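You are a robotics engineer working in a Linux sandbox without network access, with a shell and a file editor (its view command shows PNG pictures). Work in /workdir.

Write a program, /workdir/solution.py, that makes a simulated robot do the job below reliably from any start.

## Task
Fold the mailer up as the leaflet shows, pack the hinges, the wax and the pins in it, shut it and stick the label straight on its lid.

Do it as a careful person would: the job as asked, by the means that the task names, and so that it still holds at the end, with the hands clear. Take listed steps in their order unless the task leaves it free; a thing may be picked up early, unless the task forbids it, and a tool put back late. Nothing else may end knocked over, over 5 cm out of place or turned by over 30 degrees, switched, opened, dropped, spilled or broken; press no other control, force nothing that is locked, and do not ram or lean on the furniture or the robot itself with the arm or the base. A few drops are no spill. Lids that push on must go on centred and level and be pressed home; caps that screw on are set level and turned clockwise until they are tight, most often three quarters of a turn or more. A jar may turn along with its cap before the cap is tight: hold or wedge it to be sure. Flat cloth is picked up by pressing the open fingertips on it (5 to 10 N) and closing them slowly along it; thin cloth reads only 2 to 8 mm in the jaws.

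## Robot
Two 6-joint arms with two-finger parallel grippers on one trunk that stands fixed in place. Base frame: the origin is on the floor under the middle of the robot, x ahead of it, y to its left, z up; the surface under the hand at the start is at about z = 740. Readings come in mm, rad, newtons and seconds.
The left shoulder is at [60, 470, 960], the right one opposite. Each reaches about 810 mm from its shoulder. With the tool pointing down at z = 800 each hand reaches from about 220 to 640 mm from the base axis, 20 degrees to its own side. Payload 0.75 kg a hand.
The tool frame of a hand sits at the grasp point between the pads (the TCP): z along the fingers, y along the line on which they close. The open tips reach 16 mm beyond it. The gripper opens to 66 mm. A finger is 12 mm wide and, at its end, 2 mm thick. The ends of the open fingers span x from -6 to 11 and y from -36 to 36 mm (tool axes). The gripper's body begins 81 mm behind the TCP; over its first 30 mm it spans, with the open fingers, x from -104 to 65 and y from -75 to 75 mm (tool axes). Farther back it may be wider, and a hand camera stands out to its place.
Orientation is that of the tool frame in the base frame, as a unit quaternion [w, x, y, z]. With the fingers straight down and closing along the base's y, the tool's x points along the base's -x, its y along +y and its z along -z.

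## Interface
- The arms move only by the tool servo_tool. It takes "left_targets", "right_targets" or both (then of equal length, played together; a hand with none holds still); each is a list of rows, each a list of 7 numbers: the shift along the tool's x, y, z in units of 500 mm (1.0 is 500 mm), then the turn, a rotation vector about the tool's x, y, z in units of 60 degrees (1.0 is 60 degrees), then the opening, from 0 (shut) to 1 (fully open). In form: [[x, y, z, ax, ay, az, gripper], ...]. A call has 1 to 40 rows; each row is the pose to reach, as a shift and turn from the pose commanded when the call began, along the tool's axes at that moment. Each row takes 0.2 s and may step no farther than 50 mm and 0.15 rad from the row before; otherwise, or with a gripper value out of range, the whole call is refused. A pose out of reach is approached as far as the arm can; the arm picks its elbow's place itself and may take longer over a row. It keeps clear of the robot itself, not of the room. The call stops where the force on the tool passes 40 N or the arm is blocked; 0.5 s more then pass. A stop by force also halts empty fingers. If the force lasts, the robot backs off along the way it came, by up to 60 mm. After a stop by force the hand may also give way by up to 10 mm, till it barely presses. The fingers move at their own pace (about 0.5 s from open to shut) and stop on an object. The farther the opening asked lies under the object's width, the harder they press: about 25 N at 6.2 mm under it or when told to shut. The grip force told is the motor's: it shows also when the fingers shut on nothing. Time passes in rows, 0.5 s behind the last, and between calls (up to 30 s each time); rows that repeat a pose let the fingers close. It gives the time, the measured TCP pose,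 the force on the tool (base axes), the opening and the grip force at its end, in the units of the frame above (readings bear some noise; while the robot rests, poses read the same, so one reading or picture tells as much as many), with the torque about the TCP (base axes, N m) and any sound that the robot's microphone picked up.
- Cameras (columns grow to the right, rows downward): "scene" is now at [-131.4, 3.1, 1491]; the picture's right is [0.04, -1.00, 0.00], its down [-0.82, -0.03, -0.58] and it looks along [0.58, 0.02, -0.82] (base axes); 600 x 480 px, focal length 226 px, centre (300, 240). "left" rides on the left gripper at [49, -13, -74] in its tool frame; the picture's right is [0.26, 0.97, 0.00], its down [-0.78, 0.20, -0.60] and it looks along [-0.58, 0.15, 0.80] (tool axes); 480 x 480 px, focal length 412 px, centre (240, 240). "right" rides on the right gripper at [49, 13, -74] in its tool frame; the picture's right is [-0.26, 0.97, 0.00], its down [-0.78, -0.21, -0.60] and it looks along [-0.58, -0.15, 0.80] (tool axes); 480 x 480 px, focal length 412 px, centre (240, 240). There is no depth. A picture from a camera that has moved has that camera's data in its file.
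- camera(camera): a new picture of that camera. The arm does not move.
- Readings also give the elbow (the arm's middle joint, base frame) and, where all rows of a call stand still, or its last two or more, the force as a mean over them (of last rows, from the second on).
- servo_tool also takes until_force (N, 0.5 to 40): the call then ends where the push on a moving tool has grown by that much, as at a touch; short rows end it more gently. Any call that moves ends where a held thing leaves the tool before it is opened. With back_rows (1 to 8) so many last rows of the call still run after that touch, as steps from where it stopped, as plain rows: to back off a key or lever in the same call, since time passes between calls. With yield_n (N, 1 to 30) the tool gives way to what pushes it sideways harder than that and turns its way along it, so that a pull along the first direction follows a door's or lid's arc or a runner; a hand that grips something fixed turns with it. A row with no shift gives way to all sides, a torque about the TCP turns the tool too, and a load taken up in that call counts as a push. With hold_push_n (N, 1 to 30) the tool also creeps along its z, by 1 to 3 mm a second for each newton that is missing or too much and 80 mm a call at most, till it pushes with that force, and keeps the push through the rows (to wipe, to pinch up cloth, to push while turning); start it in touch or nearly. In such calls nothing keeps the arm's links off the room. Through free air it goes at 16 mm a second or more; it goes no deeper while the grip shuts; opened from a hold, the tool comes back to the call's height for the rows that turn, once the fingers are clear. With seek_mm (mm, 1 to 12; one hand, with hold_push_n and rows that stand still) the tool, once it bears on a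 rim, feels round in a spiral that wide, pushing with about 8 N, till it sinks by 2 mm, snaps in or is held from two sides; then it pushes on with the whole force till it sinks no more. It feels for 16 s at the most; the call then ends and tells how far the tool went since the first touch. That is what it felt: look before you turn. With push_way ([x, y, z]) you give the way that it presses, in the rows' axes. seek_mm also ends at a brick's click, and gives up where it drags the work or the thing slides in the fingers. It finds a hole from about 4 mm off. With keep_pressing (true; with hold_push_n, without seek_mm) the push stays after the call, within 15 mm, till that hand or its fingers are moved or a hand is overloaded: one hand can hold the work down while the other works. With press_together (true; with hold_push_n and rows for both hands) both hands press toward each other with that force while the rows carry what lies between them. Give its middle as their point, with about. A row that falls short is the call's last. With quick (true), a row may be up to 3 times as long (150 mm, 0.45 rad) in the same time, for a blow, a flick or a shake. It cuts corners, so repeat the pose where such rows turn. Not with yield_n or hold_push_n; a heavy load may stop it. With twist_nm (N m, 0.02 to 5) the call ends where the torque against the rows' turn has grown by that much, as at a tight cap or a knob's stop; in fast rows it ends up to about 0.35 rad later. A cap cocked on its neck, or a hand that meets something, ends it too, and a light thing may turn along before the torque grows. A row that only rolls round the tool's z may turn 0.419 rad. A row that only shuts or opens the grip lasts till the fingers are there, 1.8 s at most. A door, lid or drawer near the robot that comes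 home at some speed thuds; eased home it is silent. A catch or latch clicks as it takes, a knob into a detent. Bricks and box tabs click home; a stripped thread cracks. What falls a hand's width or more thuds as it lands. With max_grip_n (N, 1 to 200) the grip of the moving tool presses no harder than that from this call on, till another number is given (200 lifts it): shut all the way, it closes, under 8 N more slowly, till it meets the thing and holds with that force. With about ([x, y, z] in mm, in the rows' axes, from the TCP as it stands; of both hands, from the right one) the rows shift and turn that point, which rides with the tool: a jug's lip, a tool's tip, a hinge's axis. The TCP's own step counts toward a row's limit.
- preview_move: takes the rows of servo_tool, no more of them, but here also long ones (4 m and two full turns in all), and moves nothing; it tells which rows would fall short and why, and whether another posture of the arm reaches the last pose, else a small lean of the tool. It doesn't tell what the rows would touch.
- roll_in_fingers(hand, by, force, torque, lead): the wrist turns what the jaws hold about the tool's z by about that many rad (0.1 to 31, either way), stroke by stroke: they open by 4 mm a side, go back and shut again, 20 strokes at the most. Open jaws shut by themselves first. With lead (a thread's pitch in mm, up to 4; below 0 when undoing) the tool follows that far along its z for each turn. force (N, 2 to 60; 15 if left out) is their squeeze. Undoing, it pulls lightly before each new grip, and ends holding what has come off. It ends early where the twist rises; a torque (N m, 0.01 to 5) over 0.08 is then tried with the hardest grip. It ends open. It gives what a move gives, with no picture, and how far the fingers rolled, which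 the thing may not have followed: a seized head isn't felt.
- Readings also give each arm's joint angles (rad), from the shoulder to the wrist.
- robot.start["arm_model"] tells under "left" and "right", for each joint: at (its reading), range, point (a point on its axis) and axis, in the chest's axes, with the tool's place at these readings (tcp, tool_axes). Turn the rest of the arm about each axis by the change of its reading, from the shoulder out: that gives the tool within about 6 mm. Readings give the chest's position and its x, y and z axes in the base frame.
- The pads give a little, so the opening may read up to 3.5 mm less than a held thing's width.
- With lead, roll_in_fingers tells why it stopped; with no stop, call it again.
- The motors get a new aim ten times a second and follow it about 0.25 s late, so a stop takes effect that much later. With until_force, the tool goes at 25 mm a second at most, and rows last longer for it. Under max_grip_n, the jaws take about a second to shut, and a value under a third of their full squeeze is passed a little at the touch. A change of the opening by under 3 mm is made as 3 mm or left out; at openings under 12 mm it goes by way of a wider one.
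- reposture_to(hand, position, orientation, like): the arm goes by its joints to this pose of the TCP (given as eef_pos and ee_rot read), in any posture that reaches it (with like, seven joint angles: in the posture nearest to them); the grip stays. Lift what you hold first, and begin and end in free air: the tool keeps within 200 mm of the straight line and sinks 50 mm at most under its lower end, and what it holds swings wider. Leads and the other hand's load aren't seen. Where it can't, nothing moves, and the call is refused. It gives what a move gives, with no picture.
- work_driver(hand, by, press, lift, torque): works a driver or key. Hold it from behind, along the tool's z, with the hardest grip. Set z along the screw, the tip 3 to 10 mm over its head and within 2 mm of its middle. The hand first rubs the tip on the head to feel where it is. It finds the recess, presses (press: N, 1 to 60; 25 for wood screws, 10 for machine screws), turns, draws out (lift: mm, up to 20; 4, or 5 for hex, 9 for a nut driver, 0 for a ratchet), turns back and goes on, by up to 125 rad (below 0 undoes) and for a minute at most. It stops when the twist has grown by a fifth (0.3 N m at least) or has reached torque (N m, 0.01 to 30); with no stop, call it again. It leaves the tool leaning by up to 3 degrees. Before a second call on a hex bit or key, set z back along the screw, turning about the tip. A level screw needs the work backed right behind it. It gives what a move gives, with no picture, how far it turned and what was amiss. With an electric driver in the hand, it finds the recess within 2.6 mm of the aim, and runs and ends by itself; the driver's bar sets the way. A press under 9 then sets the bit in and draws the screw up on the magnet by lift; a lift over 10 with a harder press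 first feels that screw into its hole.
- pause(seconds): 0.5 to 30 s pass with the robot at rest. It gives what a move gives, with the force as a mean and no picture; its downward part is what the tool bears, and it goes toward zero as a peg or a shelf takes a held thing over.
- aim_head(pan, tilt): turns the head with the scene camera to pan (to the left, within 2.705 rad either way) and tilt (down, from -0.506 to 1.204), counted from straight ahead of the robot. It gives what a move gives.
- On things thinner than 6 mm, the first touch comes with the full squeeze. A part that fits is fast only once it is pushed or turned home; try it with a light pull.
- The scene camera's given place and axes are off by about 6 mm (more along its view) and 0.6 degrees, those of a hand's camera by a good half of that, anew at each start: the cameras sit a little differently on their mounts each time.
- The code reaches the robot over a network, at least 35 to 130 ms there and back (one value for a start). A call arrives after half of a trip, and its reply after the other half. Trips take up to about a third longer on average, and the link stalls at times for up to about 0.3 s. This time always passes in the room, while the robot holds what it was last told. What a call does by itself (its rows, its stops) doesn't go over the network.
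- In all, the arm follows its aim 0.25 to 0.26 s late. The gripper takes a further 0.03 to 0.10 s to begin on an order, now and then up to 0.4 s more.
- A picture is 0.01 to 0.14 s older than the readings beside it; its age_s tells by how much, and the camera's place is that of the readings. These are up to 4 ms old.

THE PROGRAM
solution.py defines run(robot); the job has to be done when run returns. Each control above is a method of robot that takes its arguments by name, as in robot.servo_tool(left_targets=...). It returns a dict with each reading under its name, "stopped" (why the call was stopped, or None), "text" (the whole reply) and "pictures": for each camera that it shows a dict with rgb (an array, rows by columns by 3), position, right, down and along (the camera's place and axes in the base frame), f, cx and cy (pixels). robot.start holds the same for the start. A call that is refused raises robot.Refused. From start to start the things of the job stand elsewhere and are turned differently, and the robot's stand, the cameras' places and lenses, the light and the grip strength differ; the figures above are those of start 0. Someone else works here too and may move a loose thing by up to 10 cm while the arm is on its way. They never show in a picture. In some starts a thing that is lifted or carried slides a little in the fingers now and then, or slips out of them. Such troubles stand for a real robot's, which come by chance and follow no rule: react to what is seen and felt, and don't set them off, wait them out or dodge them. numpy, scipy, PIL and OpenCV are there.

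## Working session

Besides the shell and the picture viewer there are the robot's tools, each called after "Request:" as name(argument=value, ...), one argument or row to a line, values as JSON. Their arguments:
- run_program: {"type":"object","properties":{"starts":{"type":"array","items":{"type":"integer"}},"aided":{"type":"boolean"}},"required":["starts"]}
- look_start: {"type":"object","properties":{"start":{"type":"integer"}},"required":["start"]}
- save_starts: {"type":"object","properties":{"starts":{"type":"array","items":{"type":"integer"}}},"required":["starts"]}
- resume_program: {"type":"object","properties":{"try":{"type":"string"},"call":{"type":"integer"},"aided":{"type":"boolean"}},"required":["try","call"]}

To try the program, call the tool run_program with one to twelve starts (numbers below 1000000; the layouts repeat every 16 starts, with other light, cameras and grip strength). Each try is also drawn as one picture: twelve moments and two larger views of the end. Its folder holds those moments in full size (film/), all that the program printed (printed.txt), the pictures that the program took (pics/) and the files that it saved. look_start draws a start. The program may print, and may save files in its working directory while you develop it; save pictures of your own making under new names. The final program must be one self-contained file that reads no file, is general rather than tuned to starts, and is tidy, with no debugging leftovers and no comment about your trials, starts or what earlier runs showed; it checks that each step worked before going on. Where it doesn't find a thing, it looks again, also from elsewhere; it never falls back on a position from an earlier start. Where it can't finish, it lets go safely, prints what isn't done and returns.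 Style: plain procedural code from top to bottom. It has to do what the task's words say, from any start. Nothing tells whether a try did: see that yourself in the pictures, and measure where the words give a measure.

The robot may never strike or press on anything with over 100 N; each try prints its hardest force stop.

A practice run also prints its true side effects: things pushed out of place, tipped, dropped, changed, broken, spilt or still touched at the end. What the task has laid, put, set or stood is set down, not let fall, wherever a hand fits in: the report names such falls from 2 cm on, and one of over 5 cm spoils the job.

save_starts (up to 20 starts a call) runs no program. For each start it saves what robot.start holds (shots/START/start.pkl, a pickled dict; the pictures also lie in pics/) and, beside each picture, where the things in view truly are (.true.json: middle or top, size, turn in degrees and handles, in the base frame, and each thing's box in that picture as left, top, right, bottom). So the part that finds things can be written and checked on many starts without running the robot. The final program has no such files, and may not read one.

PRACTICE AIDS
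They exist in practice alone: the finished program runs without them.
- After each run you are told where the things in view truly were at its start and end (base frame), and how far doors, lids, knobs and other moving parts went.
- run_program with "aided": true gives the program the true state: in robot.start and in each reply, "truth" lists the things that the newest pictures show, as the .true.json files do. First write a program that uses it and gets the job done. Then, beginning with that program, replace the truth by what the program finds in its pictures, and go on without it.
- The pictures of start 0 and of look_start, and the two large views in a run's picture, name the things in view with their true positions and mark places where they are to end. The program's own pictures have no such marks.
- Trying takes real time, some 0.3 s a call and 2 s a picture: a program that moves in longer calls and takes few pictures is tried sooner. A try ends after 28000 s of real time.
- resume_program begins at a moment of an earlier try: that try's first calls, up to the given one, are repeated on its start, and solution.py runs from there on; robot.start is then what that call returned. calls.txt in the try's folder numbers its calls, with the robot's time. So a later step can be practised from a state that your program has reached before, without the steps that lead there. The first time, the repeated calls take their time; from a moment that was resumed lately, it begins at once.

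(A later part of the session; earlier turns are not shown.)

```bash
cd /workdir; cat dev/p0*.py dev/p3_model.py dev/p5_plan.py
```

```text
# Panels of the blank: parent, a point of the crease (u, v), the way away from the crease, and the panel's length.
PANELS = {'front': ('floor', (0, -54), (0, -1), 55), 'back': ('floor', (0, 54), (0, 1), 55),
          'lid': ('back', (0, 109), (0, 1), 104.5), 'tuck': ('lid', (0, 213.5), (0, 1), 48.5)}
for end, sign in (('-', -1), ('+', 1)):
    PANELS.update({'front ear' + end: ('front', (95 * sign, -75), (sign, 0), 48), 'back ear' + end: ('back', (95 * sign, 75), (sign, 0), 48),
                   'outer' + end: ('floor', (98 * sign, 0), (sign, 0), 55), 'top' + end: ('outer' + end, (153 * sign, 0), (sign, 0), 7),
                   'inner' + end: ('top' + end, (160 * sign, 0), (sign, 0), 52), 'wing' + end: ('lid', (87 * sign, 173), (sign, 0), 46)})


def placed(panel, box=None):
    """Turn and shift that take a panel's points from the flat layout (u, v, w over the card's middle) to the room."""
    box = S['box'] if box is None else box
    if panel == 'floor':
        return rot_z(box['yaw']), np.array([box['x'], box['y'], TABLE + 1.5])
    parent, point, way, _ = PANELS[panel]
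    R, p = placed(parent, box)
    fold, point = expm(np.radians(box[panel]) * np.array([way[1], -way[0], 0])), np.array([*point, 0.0])
    return R @ fold, p + R @ (point - fold @ point)


def spot(panel, u, v, w=0.0, box=None):
    R, p = placed(panel, box)
    return p + R @ [u, v, w]


def crease(panel, along=0.0, box=None):
    """A point of the crease, the way out over the unfolded panel, the parent's normal and the axis of folding."""
    parent, point, way, _ = PANELS[panel]
    R, p = placed(parent, box)
    out, axis = R @ [*way, 0.0], R @ [way[1], -way[0], 0.0]
    return p + R @ [*point, 0.0] + along * axis, out, R[:, 2], axis


def both_halves(half):
    return half + [(-u, v) for u, v in half[::-1] if u]


SHAPES = {'floor': both_halves([(98, -54), (98, 54)]), 'front': both_halves([(0, -97), (8, -100), (12, -109), (95, -109), (95, -54)]),
          'back': both_halves([(95, 54), (95, 109)]), 'lid': both_halves([(87, 109), (87, 213.5)]),
          'tuck': both_halves([(83, 213.5), (83, 240), (80, 251), (72, 259), (61, 262)])}
for end, sign in (('-', -1), ('+', 1)):
    EAR = [(95, 56), (143, 58), (143, 90), (120, 104), (95, 106)]
    for name, shape in (('back ear', EAR), ('front ear', [(u, -v) for u, v in EAR]), ('outer', [(98, -54), (153, -54), (153, 54), (98, 54)]),
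                        ('top', [(153, -51), (160, -51), (160, 51), (153, 51)]),
                        ('inner', [(160, -51), (212, -48), (212, -39), (214, -38), (214, -18), (212, -17), (212, 17), (214, 18), (214, 38), (212, 39), (212, 48), (160, 51)]),
                        ('wing', [(87, 110), (100, 114), (112, 124), (124, 140), (133, 156), (133, 191), (87, 206)])):
        SHAPES[name + end] = [(u * sign, v) for u, v in shape]


def rim_points(shape, step=4.0):
    """Points along the longer edges of a shape, and the edges' directions there."""
    points, ways = [], []
    for a, b in zip(np.array(shape, float), np.roll(shape, -1, 0)):
        length = np.linalg.norm(b - a)
        for t in np.linspace(2.5, length - 2.5, int(length / step)) if length > 8 else []:
            points.append([*(a + (b - a) * t / length), 0])
            ways.append([*((b - a) / length), 0])
    return np.array(points), np.array(ways)


RIMS = {panel: rim_points(shape) for panel, shape in SHAPES.items()}
RIM_OWNER = np.concatenate([[panel] * len(RIMS[panel][0]) for panel in RIMS])


def rims(box):
    """All rim points of the mailer in the room, with their edges' directions and their panels' normals."""
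    poses = {panel: placed(panel, box) for panel in RIMS}
    return (np.vstack([RIMS[k][0] @ R.T + p for k, (R, p) in poses.items()]), np.vstack([RIMS[k][1] @ R.T for k, (R, p) in poses.items()]),
            np.vstack([np.tile(R[:, 2], (len(RIMS[k][0]), 1)) for k, (R, p) in poses.items()]))


def at_origin(box):
    return dict(box, x=0.0, y=0.0, yaw=0.0)


def lean(azimuth, elevation, roll, tilt=0.0):
    """The tool with its body toward an azimuth, at an elevation; roll 0 has the camera on top; tilt tips it toward the mailer's front."""
    back, e = rot_z(np.radians(azimuth))[:, 0], np.radians(elevation)
    return turn([1, 0, 0], tilt) @ frame(-np.cos(e) * back - np.sin(e) * UP, np.cos(e) * UP - np.sin(e) * back) @ rot_z(np.radians(roll))


def room(points, box=None):
    """Way points given in the mailer's frame (from the middle of its floor's card), as way points of the room."""
    M, origin = placed('floor', box)
    return [(origin + M @ p, M @ R, grip, M @ push, tool_point) for p, R, grip, push, tool_point in points]


def height_at(points, heights):
    column, row = np.moveaxis(np.round(cells(points)).astype(int), -1, 0)
    return heights[np.clip(row, 0, heights.shape[0] - 1), np.clip(column, 0, heights.shape[1] - 1)]


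def strain(h, p, R, load=0.0, heights=True):
    """For runs of poses (along the last axis): how near they come to the arm's limits. Under 1 they are in easy reach and clear of things."""
    q = ik(h, p, R) - S['cal'][h][:6]
    wrist = p - 200 * R[..., 2] - shoulder(h)
    over = [(np.hypot(wrist[..., 0], wrist[..., 1]) - 500) / (80 + 0.25 * np.minimum(wrist[..., 2] + 15, 0)), (np.linalg.norm(wrist, axis=-1) - 530) / 60,
            (q[..., 2] - 2.3) / 0.5, (np.abs(q[..., 3]) - 1.5) / 1.2, (q[..., 4] - 1.6) / 0.45, (0.8 - q[..., 4]) / 0.55, (np.abs(q[..., 5]) - 2.2) / 0.65]
    over.append(load * np.abs(np.cross(wrist, R[..., 2])[..., 2]) / np.hypot(wrist[..., 0], wrist[..., 1]) / 8)
    body = p[..., None, :] + np.vstack([BODY, TIP]) @ R.swapaxes(-1, -2)
    things = height_at(body, S['bulk'])
    things = things * (heights | (things > 40))
    hits = ((things > 0) & (body[..., 2] < TABLE + 1.1 * things + 6)) | ((body[..., 0] < 200) & (body[..., 2] < 858))
    off_table = (body[..., -1, 2] < TABLE + 6) & (height_at(body[..., -1, :], S['table']) == 0)
    worst = np.maximum(np.max(over, 0), 9 * (hits.any(-1) | off_table)).max(-1)
    return np.maximum(worst, 9 * (np.abs(np.diff(q, axis=-2)) > 2.5).any((-1, -2)))


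def strain_at(h, points, places):
    """The strain of way points in the mailer's frame, with the mailer at each of the places (x, y, yaw)."""
    M, origin = rot_z(places[:, 2])[:, None], np.c_[places[:, :2], np.full(len(places), TABLE + 1.5)][:, None]
    p, R = np.array([point[0] for point in points]), np.array([point[1] for point in points])
    return strain(h, origin + (M @ p[..., None])[..., 0], M @ R, np.array([20.0 * (point[3][2] < -15) for point in points]))


def here():
    return np.array([[S['box'][k] for k in ('x', 'y', 'yaw')]])


def other(h):
    return HANDS[h == 'left']


def best_ways(job, places):
    """A job lists, for the working hand and then for the helping one, the ways it could go. Gives, for each working hand, the strains of all ways."""
    barred, job = (other(job[-1]), job[:-1]) if job[-1] in HANDS else (None, job)
    wrists = [np.mean([p - 200 * R[:, 2] for way in ways for p, R, *_ in way], 0) for ways in job]
    apart = (rot_z(places[:, 2]) @ (wrists[0] - wrists[-1]))[:, 1]
    return {h: [np.array([strain_at(hand, way, places) for way in ways]) + 9 * ((apart * SIDE[h] < -90) | (h == barred)) for hand, ways in zip((h, other(h)), job)] for h in HANDS}


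def job_strain(job, places):
    return np.min([np.max([part.min(0) for part in parts], 0) for parts in best_ways(job, places).values()], 0)


def choose(job):
    """The working hand and the easiest way for each hand, with the mailer where it is."""
    table = best_ways(job, here())
    h = min(HANDS, key=lambda hand: max(part.min() for part in table[hand]))
    return [h] + [ways[part.argmin()] for ways, part in zip(job, table[h])]


GRID = np.stack(np.meshgrid(np.arange(245, 530, 15.0), np.arange(-105, 316, 15.0), np.radians(np.arange(-180, 180, 7.5)), indexing='ij'), -1)


def gap(a, b):
    """How far two places of the mailer are apart, in steps of the grid."""
    return np.hypot(np.linalg.norm((a - b)[..., :2], axis=-1) / 15, wrap((a - b)[..., 2]) / np.radians(7.5))


def crowding(places):
    """For the mailer at each place: 0 where it is free, 1 where it would nudge a small box, more where it may not go."""
    points = np.vstack([rims(at_origin(S['box']))[0][::5], [(u, v, TABLE) for u in (-104, 104) for v in (-60, 60)]])
    points = points @ rot_z(places[:, 2]).swapaxes(1, 2) + np.c_[places[:, :2], np.zeros(len(places))][:, None]
    things = height_at(points, S['heights'])
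    things = np.where(points[..., 2] < TABLE + things + 8, things, 0).max(1)
    on_table = height_at(points[:, -4:], S['table']).all(1)
    return np.where((things > 40) | (points[..., 0] < np.where(points[..., 2] > TABLE + 60, 210, 140)).any(1) | ~on_table, 100, things > 0)


def route(jobs, later, also):
    """A way over the table to a place where one of the jobs and all in also can be done with ease; more jobs and the later ones are a gain."""
    places, shape = GRID.reshape(-1, 3), GRID.shape[:3]
    toll = 1 + 12 * crowding(places).reshape(shape)
    grips = {sense: np.zeros(shape) for sense in (-1, 0, 1)}
    for sense, ways in slide_holds():
        count = sum(np.clip((0.9 - strain_at(h, way, GRID[toll < 100])) / 0.3, 0, 1) for h in S['trained'] for way in ways)
        for spin in grips:
            grips[spin][toll < 100] += count * (spin == 0 or sense in (spin, None))
    cost = np.where(gap(GRID, here()[0]) < 1.1, 0, np.inf)
    steps = [step for step in np.ndindex(3, 3, 3) if step != (1, 1, 1)]
    prices = [(toll + 0.6 / (grips[1 - k] + 0.01)) * np.linalg.norm([i - 1, j - 1, k - 1]) for i, j, k in steps]
    for _ in range(70):
        padded = np.pad(np.pad(cost, ((1, 1), (1, 1), (0, 0)), constant_values=np.inf), ((0, 0), (0, 0), (1, 1)), 'wrap')
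        options = [padded[i:, j:, k:][:shape[0], :shape[1], :shape[2]] + price for (i, j, k), price in zip(steps, prices)]
        cost = np.minimum(cost, np.min(options, 0))
    came = np.argmin(options, 0)
    open_places = np.flatnonzero((toll.ravel() < 100) & (cost.ravel() < 2500))
    strains = np.array([job_strain(job, places[open_places]) for job in jobs])
    open_places, strains = open_places[strains.min(0) < 0.93], strains[:, strains.min(0) < 0.93]
    if not len(open_places):
        raise Failed('there is no free place on the table for the next step')
    worst = np.max([strains.min(0)] + [np.minimum(job_strain(job, places[open_places]), 2) for job in also], 0)
    score, going = cost.ravel()[open_places] * 0.5 + 10 * (toll.ravel()[open_places] > 1) + 40 * worst ** 2 + 100 * (worst > 0.93) - 14 * (strains < 0.75).sum(0), 1
    for job in later:
        going = np.minimum(going, np.clip((0.95 - job_strain(job, places[open_places])) / 0.25, 0, 1))
        score -= 12 * going
    node, path = np.array(np.unravel_index(open_places[score.argmin()], cost.shape)), []
    while not path or cost[last] > 0:
        last = tuple(node)
        path.insert(0, GRID[last])
        node = (node + steps[came[last]] - 1) % cost.shape

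cat: 'dev/p0*.py': No such file or directory
```

```bash
cd /workdir; cat dev/p6_jobs.py dev/p7_look.py
```

```text
AZIMUTH = {'front': -90, 'tuck': 90, '-': 180, '+': 0}
ROLLS = (90, -90)


def pad(R, toward, width=66.0):
    """The tip of the finger that lies toward a direction."""
    return np.array([2.0, np.sign(R[:, 1] @ toward) * width / 2, 16.0])


def polar(radius, degrees, across=0.0):
    z = (radius + 1j * across) * np.exp(1j * np.radians(degrees))
    return np.array([z.real, z.imag])


def by_crease(panel, along):
    """A function that gives the point so far out and up from a crease that lies flat, in the mailer's frame."""
    _, point, way, _ = PANELS[panel]
    start = np.array([point[0] + along * abs(way[1]), point[1] + along * abs(way[0]), 0.0])
    return lambda out, up: start + out * np.array([*way, 0.0]) + up * UP


def pinch_ways(panel):
    """One fingertip on the card inside the crease, the other beyond the flap's edge; then the hand tips over."""
    azimuth, ways = AZIMUTH.get(panel, AZIMUTH.get(panel[-1])), []
    for along in {'front': (-70, -30, 30, 70), 'tuck': (-45, 0, 45)}.get(panel, (-5,)):
        foot = by_crease(panel, along)(PANELS[panel][3] - 62.5, 1.5)
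        for roll in ROLLS:
            poses = [lean(azimuth, elevation, roll) for elevation in (87, 107, 125)]
            if S['box']['back'] < 45 or poses[0][1, 0] > 0:
                ways.append([at(foot, R, pad(poses[0], -rot_z(np.radians(azimuth))[:, 0]), push=-20 * UP) for R in poses])
    return ways


def scoop(point, edge):
    """The fingertips come down beside a lifted edge and slip under it."""
    return [(point(out, up), np.zeros(3)) for out, up in ((edge + 14, 10), (edge + 4, 2.5), (edge - 8, 2.5))]


def behind(point, lengths, angles, force):
    """The place at the back of the last of a chain of panels, and a push square to that panel."""
    place = sum(polar(length, angle) for length, angle in zip(lengths, angles)) + polar(0, angles[-1], -3.5)
    return point(*place), point(*polar(0, angles[-1], force)) - point(0, 0)


def front_ways(u):
    point = by_crease('front', u)
    path = scoop(point, polar(55, S['box']['front'])[0]) + [behind(point, [r], [a], 5) for r, a in ((45, 25), (43, 45), (43, 70), (43, 95), (43, 120), (44, 137), (45, 148))]
    return [[at(p, lean(azimuth, 48, roll), grip=0, push=push) for p, push in path] for roll in ROLLS for azimuth in (-90, -110, -70)]


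def back_ways():
    """One stroke raises wall and lid by the tuck flap; a second one goes in under the lid and folds the wall itself."""
    point = by_crease('back', 0)
    first = scoop(point, 159.5 + polar(48.5, S['box']['tuck'])[0])
    first += [behind(point, (55, 104.5, reach), angles, 1) for reach, *angles in ((36, 5, 9, 34), (33, 13, 22, 51), (30, 29, 43, 76), (29, 49, 65, 98), (29, 69, 88, 122), (29, 88, 108, 142))]
    second = [(point(*place), np.zeros(3)) for place in (polar(188, 85), polar(192, 55), (160, 70), (125, 26), (60, 26))]
    second += [behind(point, [r], [a], force) for r, a, force in ((40, 60, 2), (44, 90, 5), (46, 110, 5), (46, 128, 6), (47, 140, 8), (47, 150, 9))]
    return [[at(p, lean(azimuth, e, roll), grip=0, push=push) for path, e in ((first, 47), (second, 38)) for p, push in path] for roll in ROLLS for azimuth in (90, 70, 110)]


def hold_ways(spots, width=0.0, height=1.5):
    """Fingertips on the card at (u, v), with the hand at an azimuth and elevation, in one of some rolls."""
    ways = []
    for u, v, azimuth, elevation, rolls in spots:
        for roll in rolls:
            R = lean(azimuth, elevation, roll)
            lowest = np.array([8.0 if R[2, 0] < -0.05 else -4.0 if R[2, 0] > 0.05 else 2.0, -2 * np.sign(np.round(R[2, 1], 1)), 16.0])
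            ways.append([at([u, v, height], R, lowest, width / 66)])
    return ways


def middle_job():
    """The blank lies where the right hand gets well over it."""
    return [hold_ways([(0, 50, azimuth, 66, (0,)) for azimuth in range(0, 360, 30)], 0, 40), 'right']


def back_job():
    low, high = (hold_ways([(0, -38, azimuth, elevation, ROLLS) for azimuth in (-90, -75, -105)]) for elevation in (52, 72))
    return [back_ways(), [a + b for a, b in zip(low, high)]]


def front_job():
    return [front_ways(45), hold_ways([(-62, 21, 195, 65, [-90]), (-62, 16, 180, 74, [-90])])]


def ear_ways(ear):
    """The shut fingertips come in from the side behind an ear, and sweep it round over the floor."""
    sign, fore, now = 1 if ear[-1] == '+' else -1, 1 if ear.startswith('back') else -1, S['box'][ear]
    path = [(85, now - 12, 0), (39, now - 28, 0)] + [(37 - angle / 50, angle, 1.7) for angle in np.linspace(now + 5, 152, 7)]
    ways = []
    for roll in (90 * sign, 180, -90 * sign)[:3 if fore > 0 else 2]:
        ways.append([])
        for radius, angle, force in path:
            (out, inward), push = polar(radius, angle, -5), polar(0, angle, force)
            swing = np.interp(angle, (0, 152), (-10, 18))
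            ways[-1].append(at([sign * (95 + out), fore * (54 - inward), 20], lean(90 - sign * (90 + fore * swing), 43, roll), grip=0, push=[sign * push[0], -fore * push[1], 0]))
    return ways


def side_holds(end):
    sign = 1 if end == '+' else -1
    return hold_ways([(-sign * 40, v, 90 + sign * (90 + swing), 77, (0, -90 * sign)) for v, swing in ((-10, 0), (-5, 25))])


def ear_job(ear):
    return [ear_ways(ear), side_holds(ear[-1])]


def square_ways():
    """The open fingertips on the top edges of the two ears of one end."""
    return [[at([95 * sign, 0, 50], lean(azimuth, elevation, roll), grip=1)] for sign in (-1, 1) for azimuth, elevation in ((0, 90), (0, 76), (180, 76)) for roll in (0, 180)]


def roll_ways(end):
    """The shut fingertips lift the side and roll it over the ears, till the finger's sloping face lies across its ridge."""
    point, top, inner = by_crease('outer' + end, 24), S['box']['top' + end], S['box']['inner' + end]
    # Angles of outer wall, top and inner wall; the fingertip's reach up the inner wall and its push; the hand's elevation.
    stages = [(5, top + 5, inner + 10, 42, 1, 48), (14, top + 12, inner + 19, 38, 1, 48), (32, top + 12, inner + 20, 31, 1, 46), (56, top + 8, inner + 14, 24, 1, 42),
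              (75, 8, 28, 18, 1.5, 38), (88, 12, 34, 15, 2, 35), (90, 25, 45, 15, 4, 32), (90, 42, 52, 15, 6, 30)]
    path = [(*place, 48) for place in scoop(point, 62 + polar(52, top + inner)[0])]
    path += [(*behind(point, (55, 7, stage[3]), np.cumsum(stage[:3]), stage[4]), stage[5]) for stage in stages]
    path.append((point(-20, 58), point(-4, -13) - point(0, 0), 30))
    return [[at(p, lean(AZIMUTH[end], elevation, roll), grip=0, push=push) for p, push, elevation in path] for roll in ROLLS]


def squeeze_ways(end):
    """The helping hand first holds the floor. Then its lower finger pushes the inner wall down, and the upper one hooks over the ridge."""
    sign, point = 1 if end == '+' else -1, by_crease('outer' + end, -24)
    # The lower fingertip's place, the opening, and the push outward and upward.
    stages = [((-75, 72), 0, (0, 0)), ((-85, 60), 66, (0, 0)), ((-48, 58), 66, (0, 0)), ((-46, 40), 66, (0, -0.5)), ((-37, 27), 66, (1.5, -1.5)),
              ((-28, 22), 42, (1, -3)), ((-8.5, 21), 28, (0, -5))]
    R = lean(90 + sign * 90, 54, -90 * sign)
    path = [at(point(*place), R, pad(R, -UP, width), width / 66, point(*push) - point(0, 0)) for place, width, push in stages]
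    return [hold_ways([(-sign * 32, -14, 90 + sign * 90, 74, [-90 * sign])])[0] + path]


def roll_job(end):
    return [roll_ways(end), squeeze_ways(end)]


def on_card(panel, u, v, w=0.0, **angles):
    """A point of a panel in the mailer's frame, and the panel's axes, with some panels at other angles than now."""
    M, p = placed(panel, dict(at_origin(S['box']), **angles))
    return p + M @ [u, v, w] - UP * (TABLE + 1.5), M


def wing_ways(end):
    """The jaws take a wing by its upper corner and turn it about its crease. Then they go round wing and lid and squeeze the fold shut."""
    sign, wing, box, ways = 1 if end == '+' else -1, 'wing' + end, S['box'], []
    # The front fingertip out from the crease, up the blank and off the lid; the opening.
    squeeze = [(40, 234, 31, 50), (36, 178, 31, 50), (16, 178, 29, 42), (0, 178, 28, 32), (-11, 178, 26, 29), (-19, 178, 22, 24), (-24, 178, 16, 16)]
    for first_pitch in (0, 25):
        for finger in (1, -1):
            ways.append([])
            for t in np.linspace(0, 1, 7):
                p, M = on_card(wing, sign * 120, 178, lid=box['lid'] + t * (-38 - box['lid']), **{wing: box[wing] + t * (120 - box[wing])})
                pitch = np.radians(first_pitch + t * (24 - first_pitch))
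                z = -M @ [sign * np.sin(pitch), np.cos(pitch), 0]
                ways[-1].append(at(p, frame(z, np.cross(finger * M[:, 2], z)), grip=0))
            for out, v, w, width in squeeze:
                p, M = on_card('lid', sign * (87 + out), v, w, lid=-38)
                R = frame(-M[:, 1], np.cross(finger * M[:, 2], -M[:, 1]))
                ways[-1].append(at(p, R, pad(R, M[:, 2], width), width / 66))
    return ways


def wing_job(end):
    load = max([26] + [size[2] for _, size in S['items'].values()]) + 1
    return [wing_ways(end), hold_ways([(0, -12, -90, 60, [0]), (0, -10, -75, 64, [0]), (0, -10, -105, 64, [0])], 66, load)]


def tuck_job():
    """The jaws take the tuck flap by its edge and turn it about its crease; then they carry the lid forward."""
    box, ways = S['box'], []
    stages = np.vstack([np.linspace((box['lid'], box['tuck']), (-38, 108), 7), np.linspace((-25, 95), (22, 52), 5)])
    for u, pitch in ((0, 0), (-25, -30), (25, 30)):
        for finger in (1, -1):
            ways.append([])
            for lid, tuck in stages:
                p, M = on_card('tuck', u, 242, lid=lid, tuck=tuck)
                z = -M @ [np.sin(np.radians(pitch)), np.cos(np.radians(pitch)), 0]
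                ways[-1].append(at(p, frame(z, np.cross(finger * M[:, 2], z)), grip=0, push=-2 * UP))
    return [ways]


def cradle_ways():
    """One open finger stands behind the back wall; the hand rocks about it, so that the other finger brings the lid down."""
    heel, ways = np.array([0.0, 56.5, 43.0]), []
    for finger in (1, -1):
        for tilt in (0, -20, 20, -35, 35):
            ways.append([])
            for lid in (53, 60, 66, 72, 81, 90):
                line = on_card('lid', 0, 109, -2, lid=lid)[0] + np.arange(40, 70, 0.5)[:, None] * on_card('lid', 0, 0, lid=lid)[1][:, 1] - heel
                across = unit(line[np.abs(np.linalg.norm(line, axis=1) - 66).argmin()])
                z = turn(across, tilt) @ np.cross([1, 0, 0], across)
                R = frame(z, np.cross(finger * across, z))
                ways[-1].append(at(heel, R, np.array([2 - 5 * np.sign(np.round(R[2, 0], 1)), -33.0 * finger, 16]), 1))
    return ways


def shut_job(lid=5, tuck=62):
    """The shut fingertips bear the lid down by its tuck flap. Once the other hand has the lid, they push the flap under it and behind the front wall."""
    lid = min(lid, 50)
    # Angles of lid and flap, the fingertips' place on the flap and off it, and the hand's elevation.
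    stages = [(lid, tuck, 228, -24, 66 - lid / 3)] + [(a, tuck + (a - lid) / 8, 228, -3, 66 - a / 3) for a in np.linspace(lid, 50, 4)]
    stages += [(53, tuck, 244, -9, 44), (53, max(tuck, 85), 244, -2.5, 38)] + [(a, b, v, -2.5, 36) for a, b, v in ((53, 100, 244), (53, 115, 244), (60, 114, 243), (66, 112, 240), (71, 108, 238))]
    return [[[at(on_card('tuck', 0, v, w, lid=a, tuck=b)[0], lean(azimuth, elevation, roll), grip=0) for a, b, v, w, elevation in stages]
             for azimuth in (-90, -65, -115) for roll in (0, 90, -90, 180)], cradle_ways()]


def lid_press_ways():
    path = [(on_card('lid', 0, 198, w, lid=lid)[0], -force * UP) for lid, w, force in ((66, -25, 0), (70, -2, 1), (80, -2, 4), (90, -2, 8))]
    return [[at(p, lean(azimuth, elevation, roll), grip=0, push=push) for p, push in path] for azimuth in (-90, -45, -135) for elevation in (75, 55) for roll in (0, 90, -90)]


def turning_holds(sense):
    """One fingertip pins the card; the other stands on the table behind an edge and pushes it round."""
    box, ways = S['box'], []
    holds = [((125, -39), (190, -59))] + [((-128, -18), (-152, -79))] * (abs(box['front']) < 45)
    holds += [((-125, 39), (-190, 59)), ((68, 168), (92, 230)), ((-57, 181), (-119, 206))] * (box['back'] < 20)
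    for pin, pusher in holds:
        pin, pusher = np.array([pin[0] * sense, pin[1], 1.5]), np.array([pusher[0] * sense, pusher[1], -1.5])
        across = unit(pusher - pin)
        for finger in (-1, 1):
            for tilt in (0, -22, 22):
                R = turn(across, tilt) @ frame(-UP + across * across[2], np.cross(finger * across, -UP))
                ways.append([at(pin, R, np.array([2 - 6 * np.sign(np.round(R[2, 0], 1)), -34.0 * finger, 16]), 1)])
    return ways


def wall_grips():
    """The jaws round the top of the standing front wall."""
    turns = [(u, turn([0, 1, 0], pitch) @ lean(0, 90, roll)) for u in (-32, 32) for pitch in (0, -25, 25) for roll in (0, 180)]
    return [[at(spot('front', u, -90, box=at_origin(S['box'])) - UP * (TABLE + 1.5), turn([1, 0, 0], 90 - S['box']['front']) @ R, grip=0)] for u, R in turns]


def slide_holds():
    """The holds by which the mailer can be moved as it now is, each with the sense in which it can be turned by them (None: both)."""
    if S['box']['lid'] > 80:
        return [(0, hold_ways([(0, 0, -90, 80, (0, 180))], 66, 55))]
    if S['box']['front'] > 60:
        return [(None, wall_grips())] * (S['box']['lid'] < -10)
    return [(0, hold_ways([(u, -8, -90, 80, (0, 180)) for u in (-28, 0, 28)], 66)), (1, turning_holds(1)), (-1, turning_holds(-1))]
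def viewpoints(h, targets, distances, lowest):
    """Reachable poses of a hand, clear of everything, from which its camera looks at one of the targets; with their joint angles."""
    draw, (offset, axes) = S['dice'].uniform, S['mount'][h]
    R = np.array([lean(draw(-180, 180), draw(48, 90), draw(-180, 180)) for _ in range(2500)])
    along = R @ axes[:, 2]
    p = np.array(targets)[S['dice'].integers(len(targets), size=len(R))] - along * draw(*distances, (len(R), 1)) - R @ offset
    body = p[:, None] + np.vstack([BODY, TIP]) @ R.swapaxes(1, 2)
    clear = cKDTree(rims(S['box'])[0]).query(body)[0].min(1) > 70
    good = clear & (along[:, 2] < -np.sin(np.radians(lowest))) & (strain(h, p[:, None], R[:, None]) < 0.75) & (body[..., 2].min(1) > TABLE + 95) & (p[:, 1] * SIDE[h] > -170)
    return p[good], R[good], ik(h, p[good], R[good])


def look_from(h, p, R):
    travel(h, at(p, R, np.zeros(3), 1))
    return look(h)


def look_down(h, target, distance):
    """A picture of a point from as nearly straight above as the hand can get."""
    offset, axes = S['mount'][h]
    ways = [(frame(lean(azimuth, elevation, 0)[:, 2], rot_z(np.radians(spin))[:, 0]) @ axes.T, (90 - elevation) / 40)
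            for spin in range(0, 360, 20) for azimuth, elevation in [(0, 90)] + [(a, e) for e in (78, 66, 54) for a in range(0, 360, 45)]]
    R = np.array([R for R, _ in ways])
    p = target - distance * R @ axes[:, 2] - R @ offset
    near = cKDTree(rims(S['box'])[0]).query(p[:, None] + np.vstack([BODY, TIP + [0, 35, 0], TIP - [0, 35, 0]]) @ R.swapaxes(1, 2))[0].min(1) < 40
    strains = strain(h, p[:, None], R[:, None]) + 9 * near
    k = np.argmin(np.where(strains < 0.95, np.maximum(strains, 0.5) + [price for _, price in ways] + 0.05 * np.abs(ik(h, p, R) - S['aim'][h]).max(1), 99 + strains))
    return look_from(h, p[k], R[k]) if strains[k] < 0.95 else look(h)


def find_in_scene(turns, within):
    """With both hands out of the way, finds the mailer roughly in the scene camera's picture and maps what stands round it."""
    for h in HANDS:
        park(h)
    view, box = look('scene'), S['box']
    _, box['x'], box['y'], box['yaw'] = spot_mailer(view, box['yaw'] + np.radians(np.arange(-turns, turns + 1, 4)), within)
    new_place()
    add_fit(fit_view(view, box, (4, 3, 2)), 30, 0.3)
    map_things(view)
    return view


def add_fit(fit, count, share):
    """Corrects the mailer's place by a fitted view, if enough of the outline was found in it."""
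    if fit is None or fit['good'] < count or fit['share'] < share:
        return False
    S['places'][-1]['fits'].append(fit)
    adjust(False)
    return True


def blank_views(h):
    return viewpoints(h, [spot('floor', u, v) for u in (-60, 0, 60) for v in (-20, 50, 120)], (230, 300), 48)


def calibrate(h, count=14):
    """Looks at the flat blank from many postures, and learns from that where the hand and its camera really are."""
    for _ in range(3):
        find_in_scene(180, 400)
        cal, (p, R, q) = dict(S['cal']), blank_views(h)
        if len(p) < count:
            break
        weighted, chosen, known = q * [2, 2, 2, 1.2, 1.5, 0.6], [int(np.argmin(R[:, 2] @ S['mount'][h][1][:, 2]))], 0
        while len(chosen) < count:
            chosen.append(int(np.linalg.norm(weighted[:, None] - weighted[chosen], axis=-1).min(1).argmax()))
        k = chosen[0]
        while chosen:
            k = min(chosen, key=lambda i: np.abs(q[i] - q[k]).max())
            chosen.remove(k)
            view = look_from(h, p[k], R[k])
            box = S['box'] if known > 2 else dict(S['box'], **dict(zip(('x', 'y', 'yaw'), spot_mailer(view, S['box']['yaw'] + np.radians(np.arange(-12, 13, 3)))[1:])))
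            fit = fit_view(view, box, (25, 15, 8, 4, 3, 3))
            if fit and fit['good'] > 55 and fit['share'] > 0.55:
                S['places'][-1]['fits'].append(fit)
                known += 1
                if known in (1, 2, 4, 7):
                    adjust(True)
        misfit, place = adjust(True), S['places'][-1]
        before = here()[0]
        find_in_scene(180, 400)
        if known > count / 2 and misfit < 1 and np.linalg.norm((here()[0] - before)[:2]) < 10 and abs(wrap(here()[0, 2] - before[2])) < 0.05:
            S['trained'].append(h)
            return
        place['fits'], S['cal'] = [], cal
    raise Failed('the %s hand cannot get a good look at the mailer' % h)


def locate(h=None):
    """Finds the mailer's place and the angles of its panels by a hand's camera from two sides; where that fails, it searches more widely."""
    box = S['box']
    for search in range(4):
        if search:
            find_in_scene(40 if search < 2 else 180, 250)
        choices = {hand: viewpoints(hand, [spot('floor', 0, 15)], (290, 400), 52) for hand in S['trained']}
        if h is None or search or len(choices[h][0]) < 40:
            h = max(choices, key=lambda hand: len(choices[hand][0]))
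        park(other(h))
        p, R, q = choices[h]
        cost, views = np.abs(q - S['aim'][h]).max(1), []
        for _ in range(min(2, len(p))):
            views.append(look_from(h, p[cost.argmin()], R[cost.argmin()]))
            cost -= np.linalg.norm((p + R @ S['mount'][h][0] - views[-1]['eye'])[:, :2], axis=1) / 60
        if views and measure(views):
            return
    raise Failed('the mailer cannot be seen well enough')


def measure(views):
    box = S['box']
    _, box['x'], box['y'], box['yaw'] = max(spot_mailer(view, box['yaw'] + np.radians(np.arange(-24, 25, 3))) for view in views)
    sync()
    new_place()
    return sum([add_fit(fit_view(view, box, (14, 8, 4, 3, 3)), 40, 0.35) for view in views]) > 0
```

```bash
cd /workdir; cat dev/p8_fold.py dev/p99_run.py
```

```text
def with_push(point, push):
    return (*point[:3], np.asarray(push, float), point[4])


def with_grip(point, width):
    return (*point[:2], width / 66, *point[3:])


def shifted(point, shift):
    return (point[0] + shift, *point[1:])


def backed(point, distance):
    return shifted(point, -distance * point[1][:, 2])


def press_on(h, point, force=12):
    travel(h, shifted(point, 60 * UP), shifted(point, 10 * UP))
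    settle(h)
    move(h, point, with_push(point, -force * UP), step=5)


def lift_off(h, height=90):
    """Takes the push off where the hand has got to, and lifts it."""
    p, R = true_fk(h, joints(h))
    move(h, at(p + 4 * UP, R, np.zeros(3)), at(p + height * UP, R, np.zeros(3)), step=20)


def plan_slide(path, failures):
    """The hold that takes the mailer farthest along the path, and its way points. Holds that have failed count for less."""
    box, spins = S['box'], np.sign(np.round(wrap(np.diff(path[:, 2], prepend=path[0, 2])) / 0.2))
    best = (0,)
    for sense, ways in slide_holds():
        count = np.argmax(np.r_[(spins != 0) & (spins != sense) & (sense is not None), True])
        for h in S['trained']:
            for k, way in enumerate(ways):
                points = [room(way, dict(box, x=x, y=y, yaw=yaw))[0] for x, y, yaw in path[:count]]
                p, R = np.array([point[0] for point in points]), np.array([point[1] for point in points])
                strains = [strain(h, p[:n + 1], R[:n + 1]) for n in range(count)]
                n, hold = sum(s < 0.97 for s in strains), (h, sense, k // 6)
                best = max(best, ((n - 1) * 0.3 ** failures.count(hold), -abs(sense or 0) - strains[n - 1], hold, points[:n]), key=lambda option: option[:2])
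    if best[0] <= 0:
        raise Failed('no hand can slide the mailer on')
    return best[2:]


def dragging(h, points):
    """Way points that press on the card and pull it along; less hard where the joints' friction would make the robot stop for force."""
        q0, q1, pull = true_ik(h, *a[:2]), true_ik(h, *b[:2]), b[0] - a[0]
        friction, push = 1000 * np.linalg.solve(jacobian(h, q1).T, STIFFNESS * S['lag'][h] * np.sign(q1 - q0))[:3], 8 * pull / max(np.linalg.norm(pull), 8) - 16 * UP
        yield with_push(b, push * next((share for share in (1, 0.85, 0.7, 0.6) if np.linalg.norm(friction + share * push) < 30), 0.5))


def slide(path, failures):
    """Slides the mailer along the path, as far as one hold of one hand will take it. Tells whether that was all the way."""
    path = np.vstack([here(), path[min(len(path) - 1, 1):]])
    hold, points = plan_slide(path, failures)
    h, goal = hold[0], path[len(points) - 1]
    park(other(h))
    try:
        if hold[1] is None:
            travel(h, with_grip(backed(points[0], 45), 36), with_grip(points[0], 36))
            settle(h)
            jaws(h, 0, 15)
            move(h, *points[1:], step=12)
            settle(h)
            jaws(h, 36)
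        else:
            press_on(h, points[0], 16)
            move(h, *dragging(h, points), step=9)
        lift_off(h)
    except Bumped:
        back_out()
    S['box'].update(zip(('x', 'y', 'yaw'), goal))
    locate(h)
    if gap(here()[0], goal) > 0.6 * gap(path[0], goal):
        failures.append(hold)
    return len(points) == len(path)


def bring(jobs, later=(), also=()):
    """Sees to it that the mailer lies where one of the jobs can be done, and those in also. Gives that job's number."""
    there, failures = True, []
    for slides in range(16):
        strains = [job_strain(job, here())[0] for job in jobs]
        if max([min(strains)] + [job_strain(job, here())[0] for job in also if slides < 8]) < (0.93 if there else 0.6):
            return int(np.argmin(strains))
        for h in HANDS:
            park(h)
        map_things(look('scene'))
        path = route(jobs, later, also)
        if len(path) < 3 and min(strains) < 0.93:
            return int(np.argmin(strains))
        there = slide(path, failures)
    raise Failed('the mailer could not be brought to a place for the next step')


def work(what, left, action, tries=4, needed=True):
    """Goes at a step, with a new look after each go, till nothing of it is left."""
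    for _ in range(tries):
        parts = left()
        if not parts:
            return
        try:
            action(parts)
        except (Bumped, S['robot'].Refused):
            back_out()
        locate()
    if needed and left():
        raise Failed(what)


def under(angle, *panels):
    return [panel for panel in panels if S['box'][panel] < angle]


def lying(*flaps):
    """Those of the flaps whose free edge lies too low for a fingertip to get under it."""
    heights = rims(S['box'])[0][:, 2] - TABLE
    return [flap for flap in flaps if heights[RIM_OWNER == flap].max() < 11]


def pinch_up(flaps):
    """Pinches a flat flap's edge against the card, and tips the hand so that the edge lifts and stays a little raised."""
    flap = flaps[bring([[pinch_ways(flap)] for flap in flaps], [back_job(), front_job()] if under(45, 'back') else [])]
    h, way = choose([pinch_ways(flap)])
    (p, R0, _, _, tip), _, (_, R1, _, _, _) = room(way)
    foot, spin, sag = p + R0 @ tip, logm(R0.T @ R1) / 38, S['sag'][h]

    def tipped(degrees, width, grip, force=20):
        return at(foot, R0 @ expm(spin * degrees), tip * [1, width / 66, 1], grip / 66, -force * UP)

    park(other(h))
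    travel(h, shifted(tipped(0, 66, 66, 0), 8 * UP))
    settle(h)
    move(h, tipped(0, 66, 66, 0), tipped(0, 66, 66), step=4, max_grip_n=10)
    S['sag'][h] = sag + (joints(h) - S['aim'][h]) * [0, 0, 0, 1, 0, 0]
    for _ in range(4):
        move(h, tipped(0, 63, 53))
        if S['reply'][h + '_gripper_force'] > 7:
            break
    w = S['reply'][h + '_gripper_width'] + 1.5
    move(h, *[tipped(a, w, w - 8) for a in (1, 2, 3, 4, 6, 9, 13, 17)], tipped(23, w - 1, w - 8), tipped(38, w - 2, w - 8, 16))
    held = S['reply'][h + '_gripper_force'] > 2.5
    wait(6 if held else 0.5)
    move(h, tipped(38, w - 2, w + 2, 6))
    S['sag'][h] = sag
    lift_off(h, 60)
    S['box'][flap] = 18.0 * held


def lift_flaps(*flaps):
    work('a flap would not lift off the table', lambda: lying(*flaps), pinch_up, 3 + 2 * len(flaps))


def stroke(h, points, most=0):
    """Follows the way points, and pushes harder, up to a force, till the last one is reached."""
    move(h, *points, step=9)
    p, R, _, push, tip = points[-1]
    force = np.linalg.norm(push)
    while force < most:
        short = unit(push) @ (p + R @ tip - where(h, tip))
        if short < 1:
            break
        give = np.sum((unit(push) @ jacobian(h, S['aim'][h], tip)[:3]) ** 2 / STIFFNESS) / 1000
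        force = min(force + max(1.3 * short / give, most / 10), most)
        move(h, with_push(points[-1], unit(push) * force))


def firmly(goals, most=14, tries=4):
    """Takes hands to their way points against a springy load: what a hand falls short, it makes up by pushing, up to a force."""
    pushes = {h: S['push'][h] for h in goals}
    for _ in range(tries):
        together({h: [with_push(goals[h], pushes[h])] for h in goals}, step=5)
        worst = 0
        for h, (p, R, _, _, tip) in goals.items():
            short, J = p + R @ tip - where(h, tip), jacobian(h, S['aim'][h], tip)[:3]
            push = pushes[h] + 800 * np.linalg.solve(J / STIFFNESS @ J.T, short)
            pushes[h], worst = push * min(1, most / np.linalg.norm(push)), max(worst, np.linalg.norm(short))
        if worst < 2.5:
            break


def take_up(job):
    """The other hand holds the mailer down, and the working hand goes to the beginning of its way."""
    h, way, holder = choose(job)
    points, holder = room(way), room(holder)
    park(h)
    press_on(other(h), holder[0])
    travel(h, shifted(points[0], 15 * UP), points[0])
    settle(h)
    return h, points, holder


def draw_back(h, *points):
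    move(h, *[with_push(point, (0, 0, 0)) for point in points], step=15)
    park(h)
    lift_off(other(h))


def fold_back(_):
    """Folds the back wall well past upright, since card springs back; the holding hand meanwhile bends the lid out of the way."""
    lift_flaps('tuck')
    bring([back_job()], also=[front_job()])
    raised = S['box']['back'] > 35
    h, points, holder = take_up([[way[9 * raised:] for way in back_ways()], back_job()[1]])
    if not raised:
        stroke(h, points[1:9])
        wait(6)
    stroke(h, points[-11:], 18)
    move(other(h), with_push(holder[1], -12 * UP), step=8)
    wait(8)
    draw_back(h, points[-4], points[-7], points[-8])
    S['box'].update({'back': 85.0, 'lid': -34.0})


def fold_front(_):
    lift_flaps('front')
    bring([front_job()])
    h, points, _ = take_up(front_job())
    stroke(h, points[1:], 18)
    wait(8)
    draw_back(h, points[7], points[5])
    S['box']['front'] = 85.0


def fold_ear(ears):
    ready = [ear for ear in ears if ear.startswith('back') or 'back ear' + ear[-1] not in ears]
    ear = ready[bring([ear_job(ear) for ear in ready], [ear_job(ear) for ear in ears if ear not in ready] + [[square_ways()], roll_job('-'), roll_job('+')])]
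    h, points, _ = take_up(ear_job(ear))
    stroke(h, points[1:], 6)
    wait(8)
    draw_back(h, points[6], points[5], points[3])
    S['box'].update({ear: 88.0, ear.split()[0]: 79.0})


def square_up(_):
    """Draws the ears of one end together, which sets the front and back walls upright."""
    bring([[square_ways()]], [roll_job('-'), roll_job('+')])
    h, way = choose([square_ways()])
    park(other(h))
    press_on(h, room(way)[0], 10)
    jaws(h, 36, 10)
    lift_off(h)
    S['box'].update(front=85.0, back=85.0)


def unrolled():
    return [end for end in '-+' if S['box']['outer' + end] < 78 or S['box']['top' + end] + S['box']['inner' + end] < 155]


def roll_side(ends):
    """One hand rolls the side over and pins it by its ridge; the other squeezes the inner wall upright; then the ridge is pressed till the tabs click."""
    lift_flaps(*['inner' + end for end in ends])
    end = ends[bring([roll_job(end) for end in ends], [pack_job()] * (len(ends) == 1))]
    h, points, helper = take_up(roll_job(end))
    g, ridge, inward, clicks = other(h), points[-1], -crease('outer' + end)[1], S['clicks']
    stroke(h, points[1:])
    lift_off(g, 15)
    move(g, *helper[1:4], max_grip_n=15)
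    settle(g)
    stroke(g, helper[4:7])
    move(h, with_push(shifted(ridge, 14 * UP), (0, 0, 0)), step=5)
    move(g, with_grip(helper[7], 18), step=5, max_grip_n=30)
    jaws(g, 0, 30)
    jaws(g, 15, 6)
    move(h, with_push(ridge, (0, 0, 0)), step=3)
    for force in range(8, 27, 2):
        move(h, with_push(ridge, inward - force * UP), step=5)
        if S['clicks'] >= clicks + 2 or S['reply'][h + '_force'][2] > 31:
            break
    jaws(g, 50)
    lift_off(g, 60)
    lift_off(h, 40)
    park(g)
    if S['clicks'] > clicks:
        S['box'].update({panel + end: 89.0 for panel in ('outer', 'top', 'inner', 'front ear', 'back ear')}, front=88.0, back=88.0)
    else:
        S['box'].update({'outer' + end: 45.0, 'top' + end: 45.0, 'inner' + end: 45.0})


def turn_flap(h, points):
    """Takes a flap of the lid in the jaws, turns it through the way points and holds it there for a while."""
    travel(h, with_push(with_grip(backed(points[0], 50), 48), 0 * UP), with_push(with_grip(points[0], 48), 0 * UP))
    settle(h)
    jaws(h, 0, 20)
    stroke(h, points[1:])
    wait(3)


def fold_wing(wings):
    wing = wings[bring([wing_job(wing[-1]) for wing in wings], [tuck_job(), shut_job(), label_job()])]
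    h, way, holder = choose(wing_job(wing[-1]))
    points = room(way)
    park(h)
    press_on(other(h), room(holder)[0])
    turn_flap(h, points[:7])
    move(h, points[5], points[4], step=12)
    jaws(h, 24)
    move(h, with_grip(backed(points[4], 55), 24), with_grip(points[7], 24), points[7], points[8], step=15)
    settle(h)
    stroke(h, points[9:])
    wait(5)
    stroke(h, points[12:8:-1])
    draw_back(h, points[8], points[7])
    S['box'][wing] = 87.0


def fold_tuck(_):
    """The last step at which the mailer can still be moved, so its place has to suit those that follow."""
    bring([tuck_job()], also=[shut_job(), label_job()] if S['box']['lid'] < -10 else [])
    h, way = choose(tuck_job())
    points = room(way)
    park(other(h))
    turn_flap(h, points[:7])
    stroke(h, points[7:])
    move(h, with_push(points[-1], 0 * UP))
    jaws(h, 30)
    move(h, with_push(with_grip(backed(points[-1], 55), 30), 0 * UP))
    S['box'].update(lid=2.0, tuck=60.0)


def tuck_in(_):
    """One hand holds the lid half shut while the other bends the flap under it; then the lid is rocked down with the flap behind the front wall."""
    h, way, cradle = choose(shut_job(S['box']['lid'], S['box']['tuck']))
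    g, points, cradle = other(h), room(way), room(cradle)
    park(h)
    travel(g, backed(cradle[0], 110))
    travel(h, points[0])
    settle(h)
    stroke(h, points[1:5])
    move(g, backed(cradle[0], 12), step=12)
    settle(g)
    move(g, cradle[0], step=4)
    move(h, points[5], step=6)
    for k, (point, rest) in enumerate(zip(points[6:], cradle[:1] * 2 + cradle)):
        firmly({h: point, g: rest}, tries=4 if k == 2 else 2)
    together({h: [with_push(backed(points[-1], 40), 0 * UP)], g: [with_push(cradle[3], S['push'][g] * UP)]})
    for rest in cradle[4:]:
        firmly({g: rest}, tries=2)
    move(g, backed(cradle[-1], 30))
    park(g)
    S['box'].update(lid=86.0, tuck=88.0)


def press_lid():
    h, way = choose([lid_press_ways()])
    points = room(way)
    park(other(h))
    travel(h, points[0])
    settle(h)
    stroke(h, points[1:], 20)
    lift_off(h)
    S['box'].update(lid=91.0, tuck=88.0)


def run(robot):
    begin(robot)
    S['box'] = dict({panel: 0.0 for panel in PANELS}, x=420.0, y=100.0, yaw=0.0)
    try:
        calibrate('left')
        clear_table()
        if len(blank_views('right')[0]) < 100:
            locate()
            bring([middle_job()], [[pinch_ways(flap)] for flap in ('tuck', 'front')])
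        calibrate('right')
        find_label()
        locate()
        lift_flaps('tuck', 'front', 'inner-', 'inner+')
        work('the back wall does not stand', lambda: under(70, 'back'), fold_back)
        work('the front wall does not stand', lambda: under(70, 'front'), fold_front)
        work('an ear does not stay in', lambda: under(65, 'back ear-', 'front ear-', 'back ear+', 'front ear+'), fold_ear, 10)
        work('the walls lean out', lambda: under(81, 'front', 'back'), square_up, 2, needed=False)
        work('a side wall does not lock', unrolled, roll_side, 7)
        for name in SLOTS:
            pack(name)
        locate()
        work('a wing of the lid does not stay in', lambda: under(79, 'wing-', 'wing+'), fold_wing, 6)
        work('the tuck flap does not stay bent', lambda: under(48, 'tuck'), fold_tuck)
        work('the lid does not stay shut', lambda: under(78, 'lid'), tuck_in)
        press_lid()
        locate()
        stick_label()
        print('Done: the mailer is folded, packed, shut and labelled.')
    except (Failed, Bumped, robot.Refused) as reason:
        print('Not done, from this step on:', reason)
    back_out()
```

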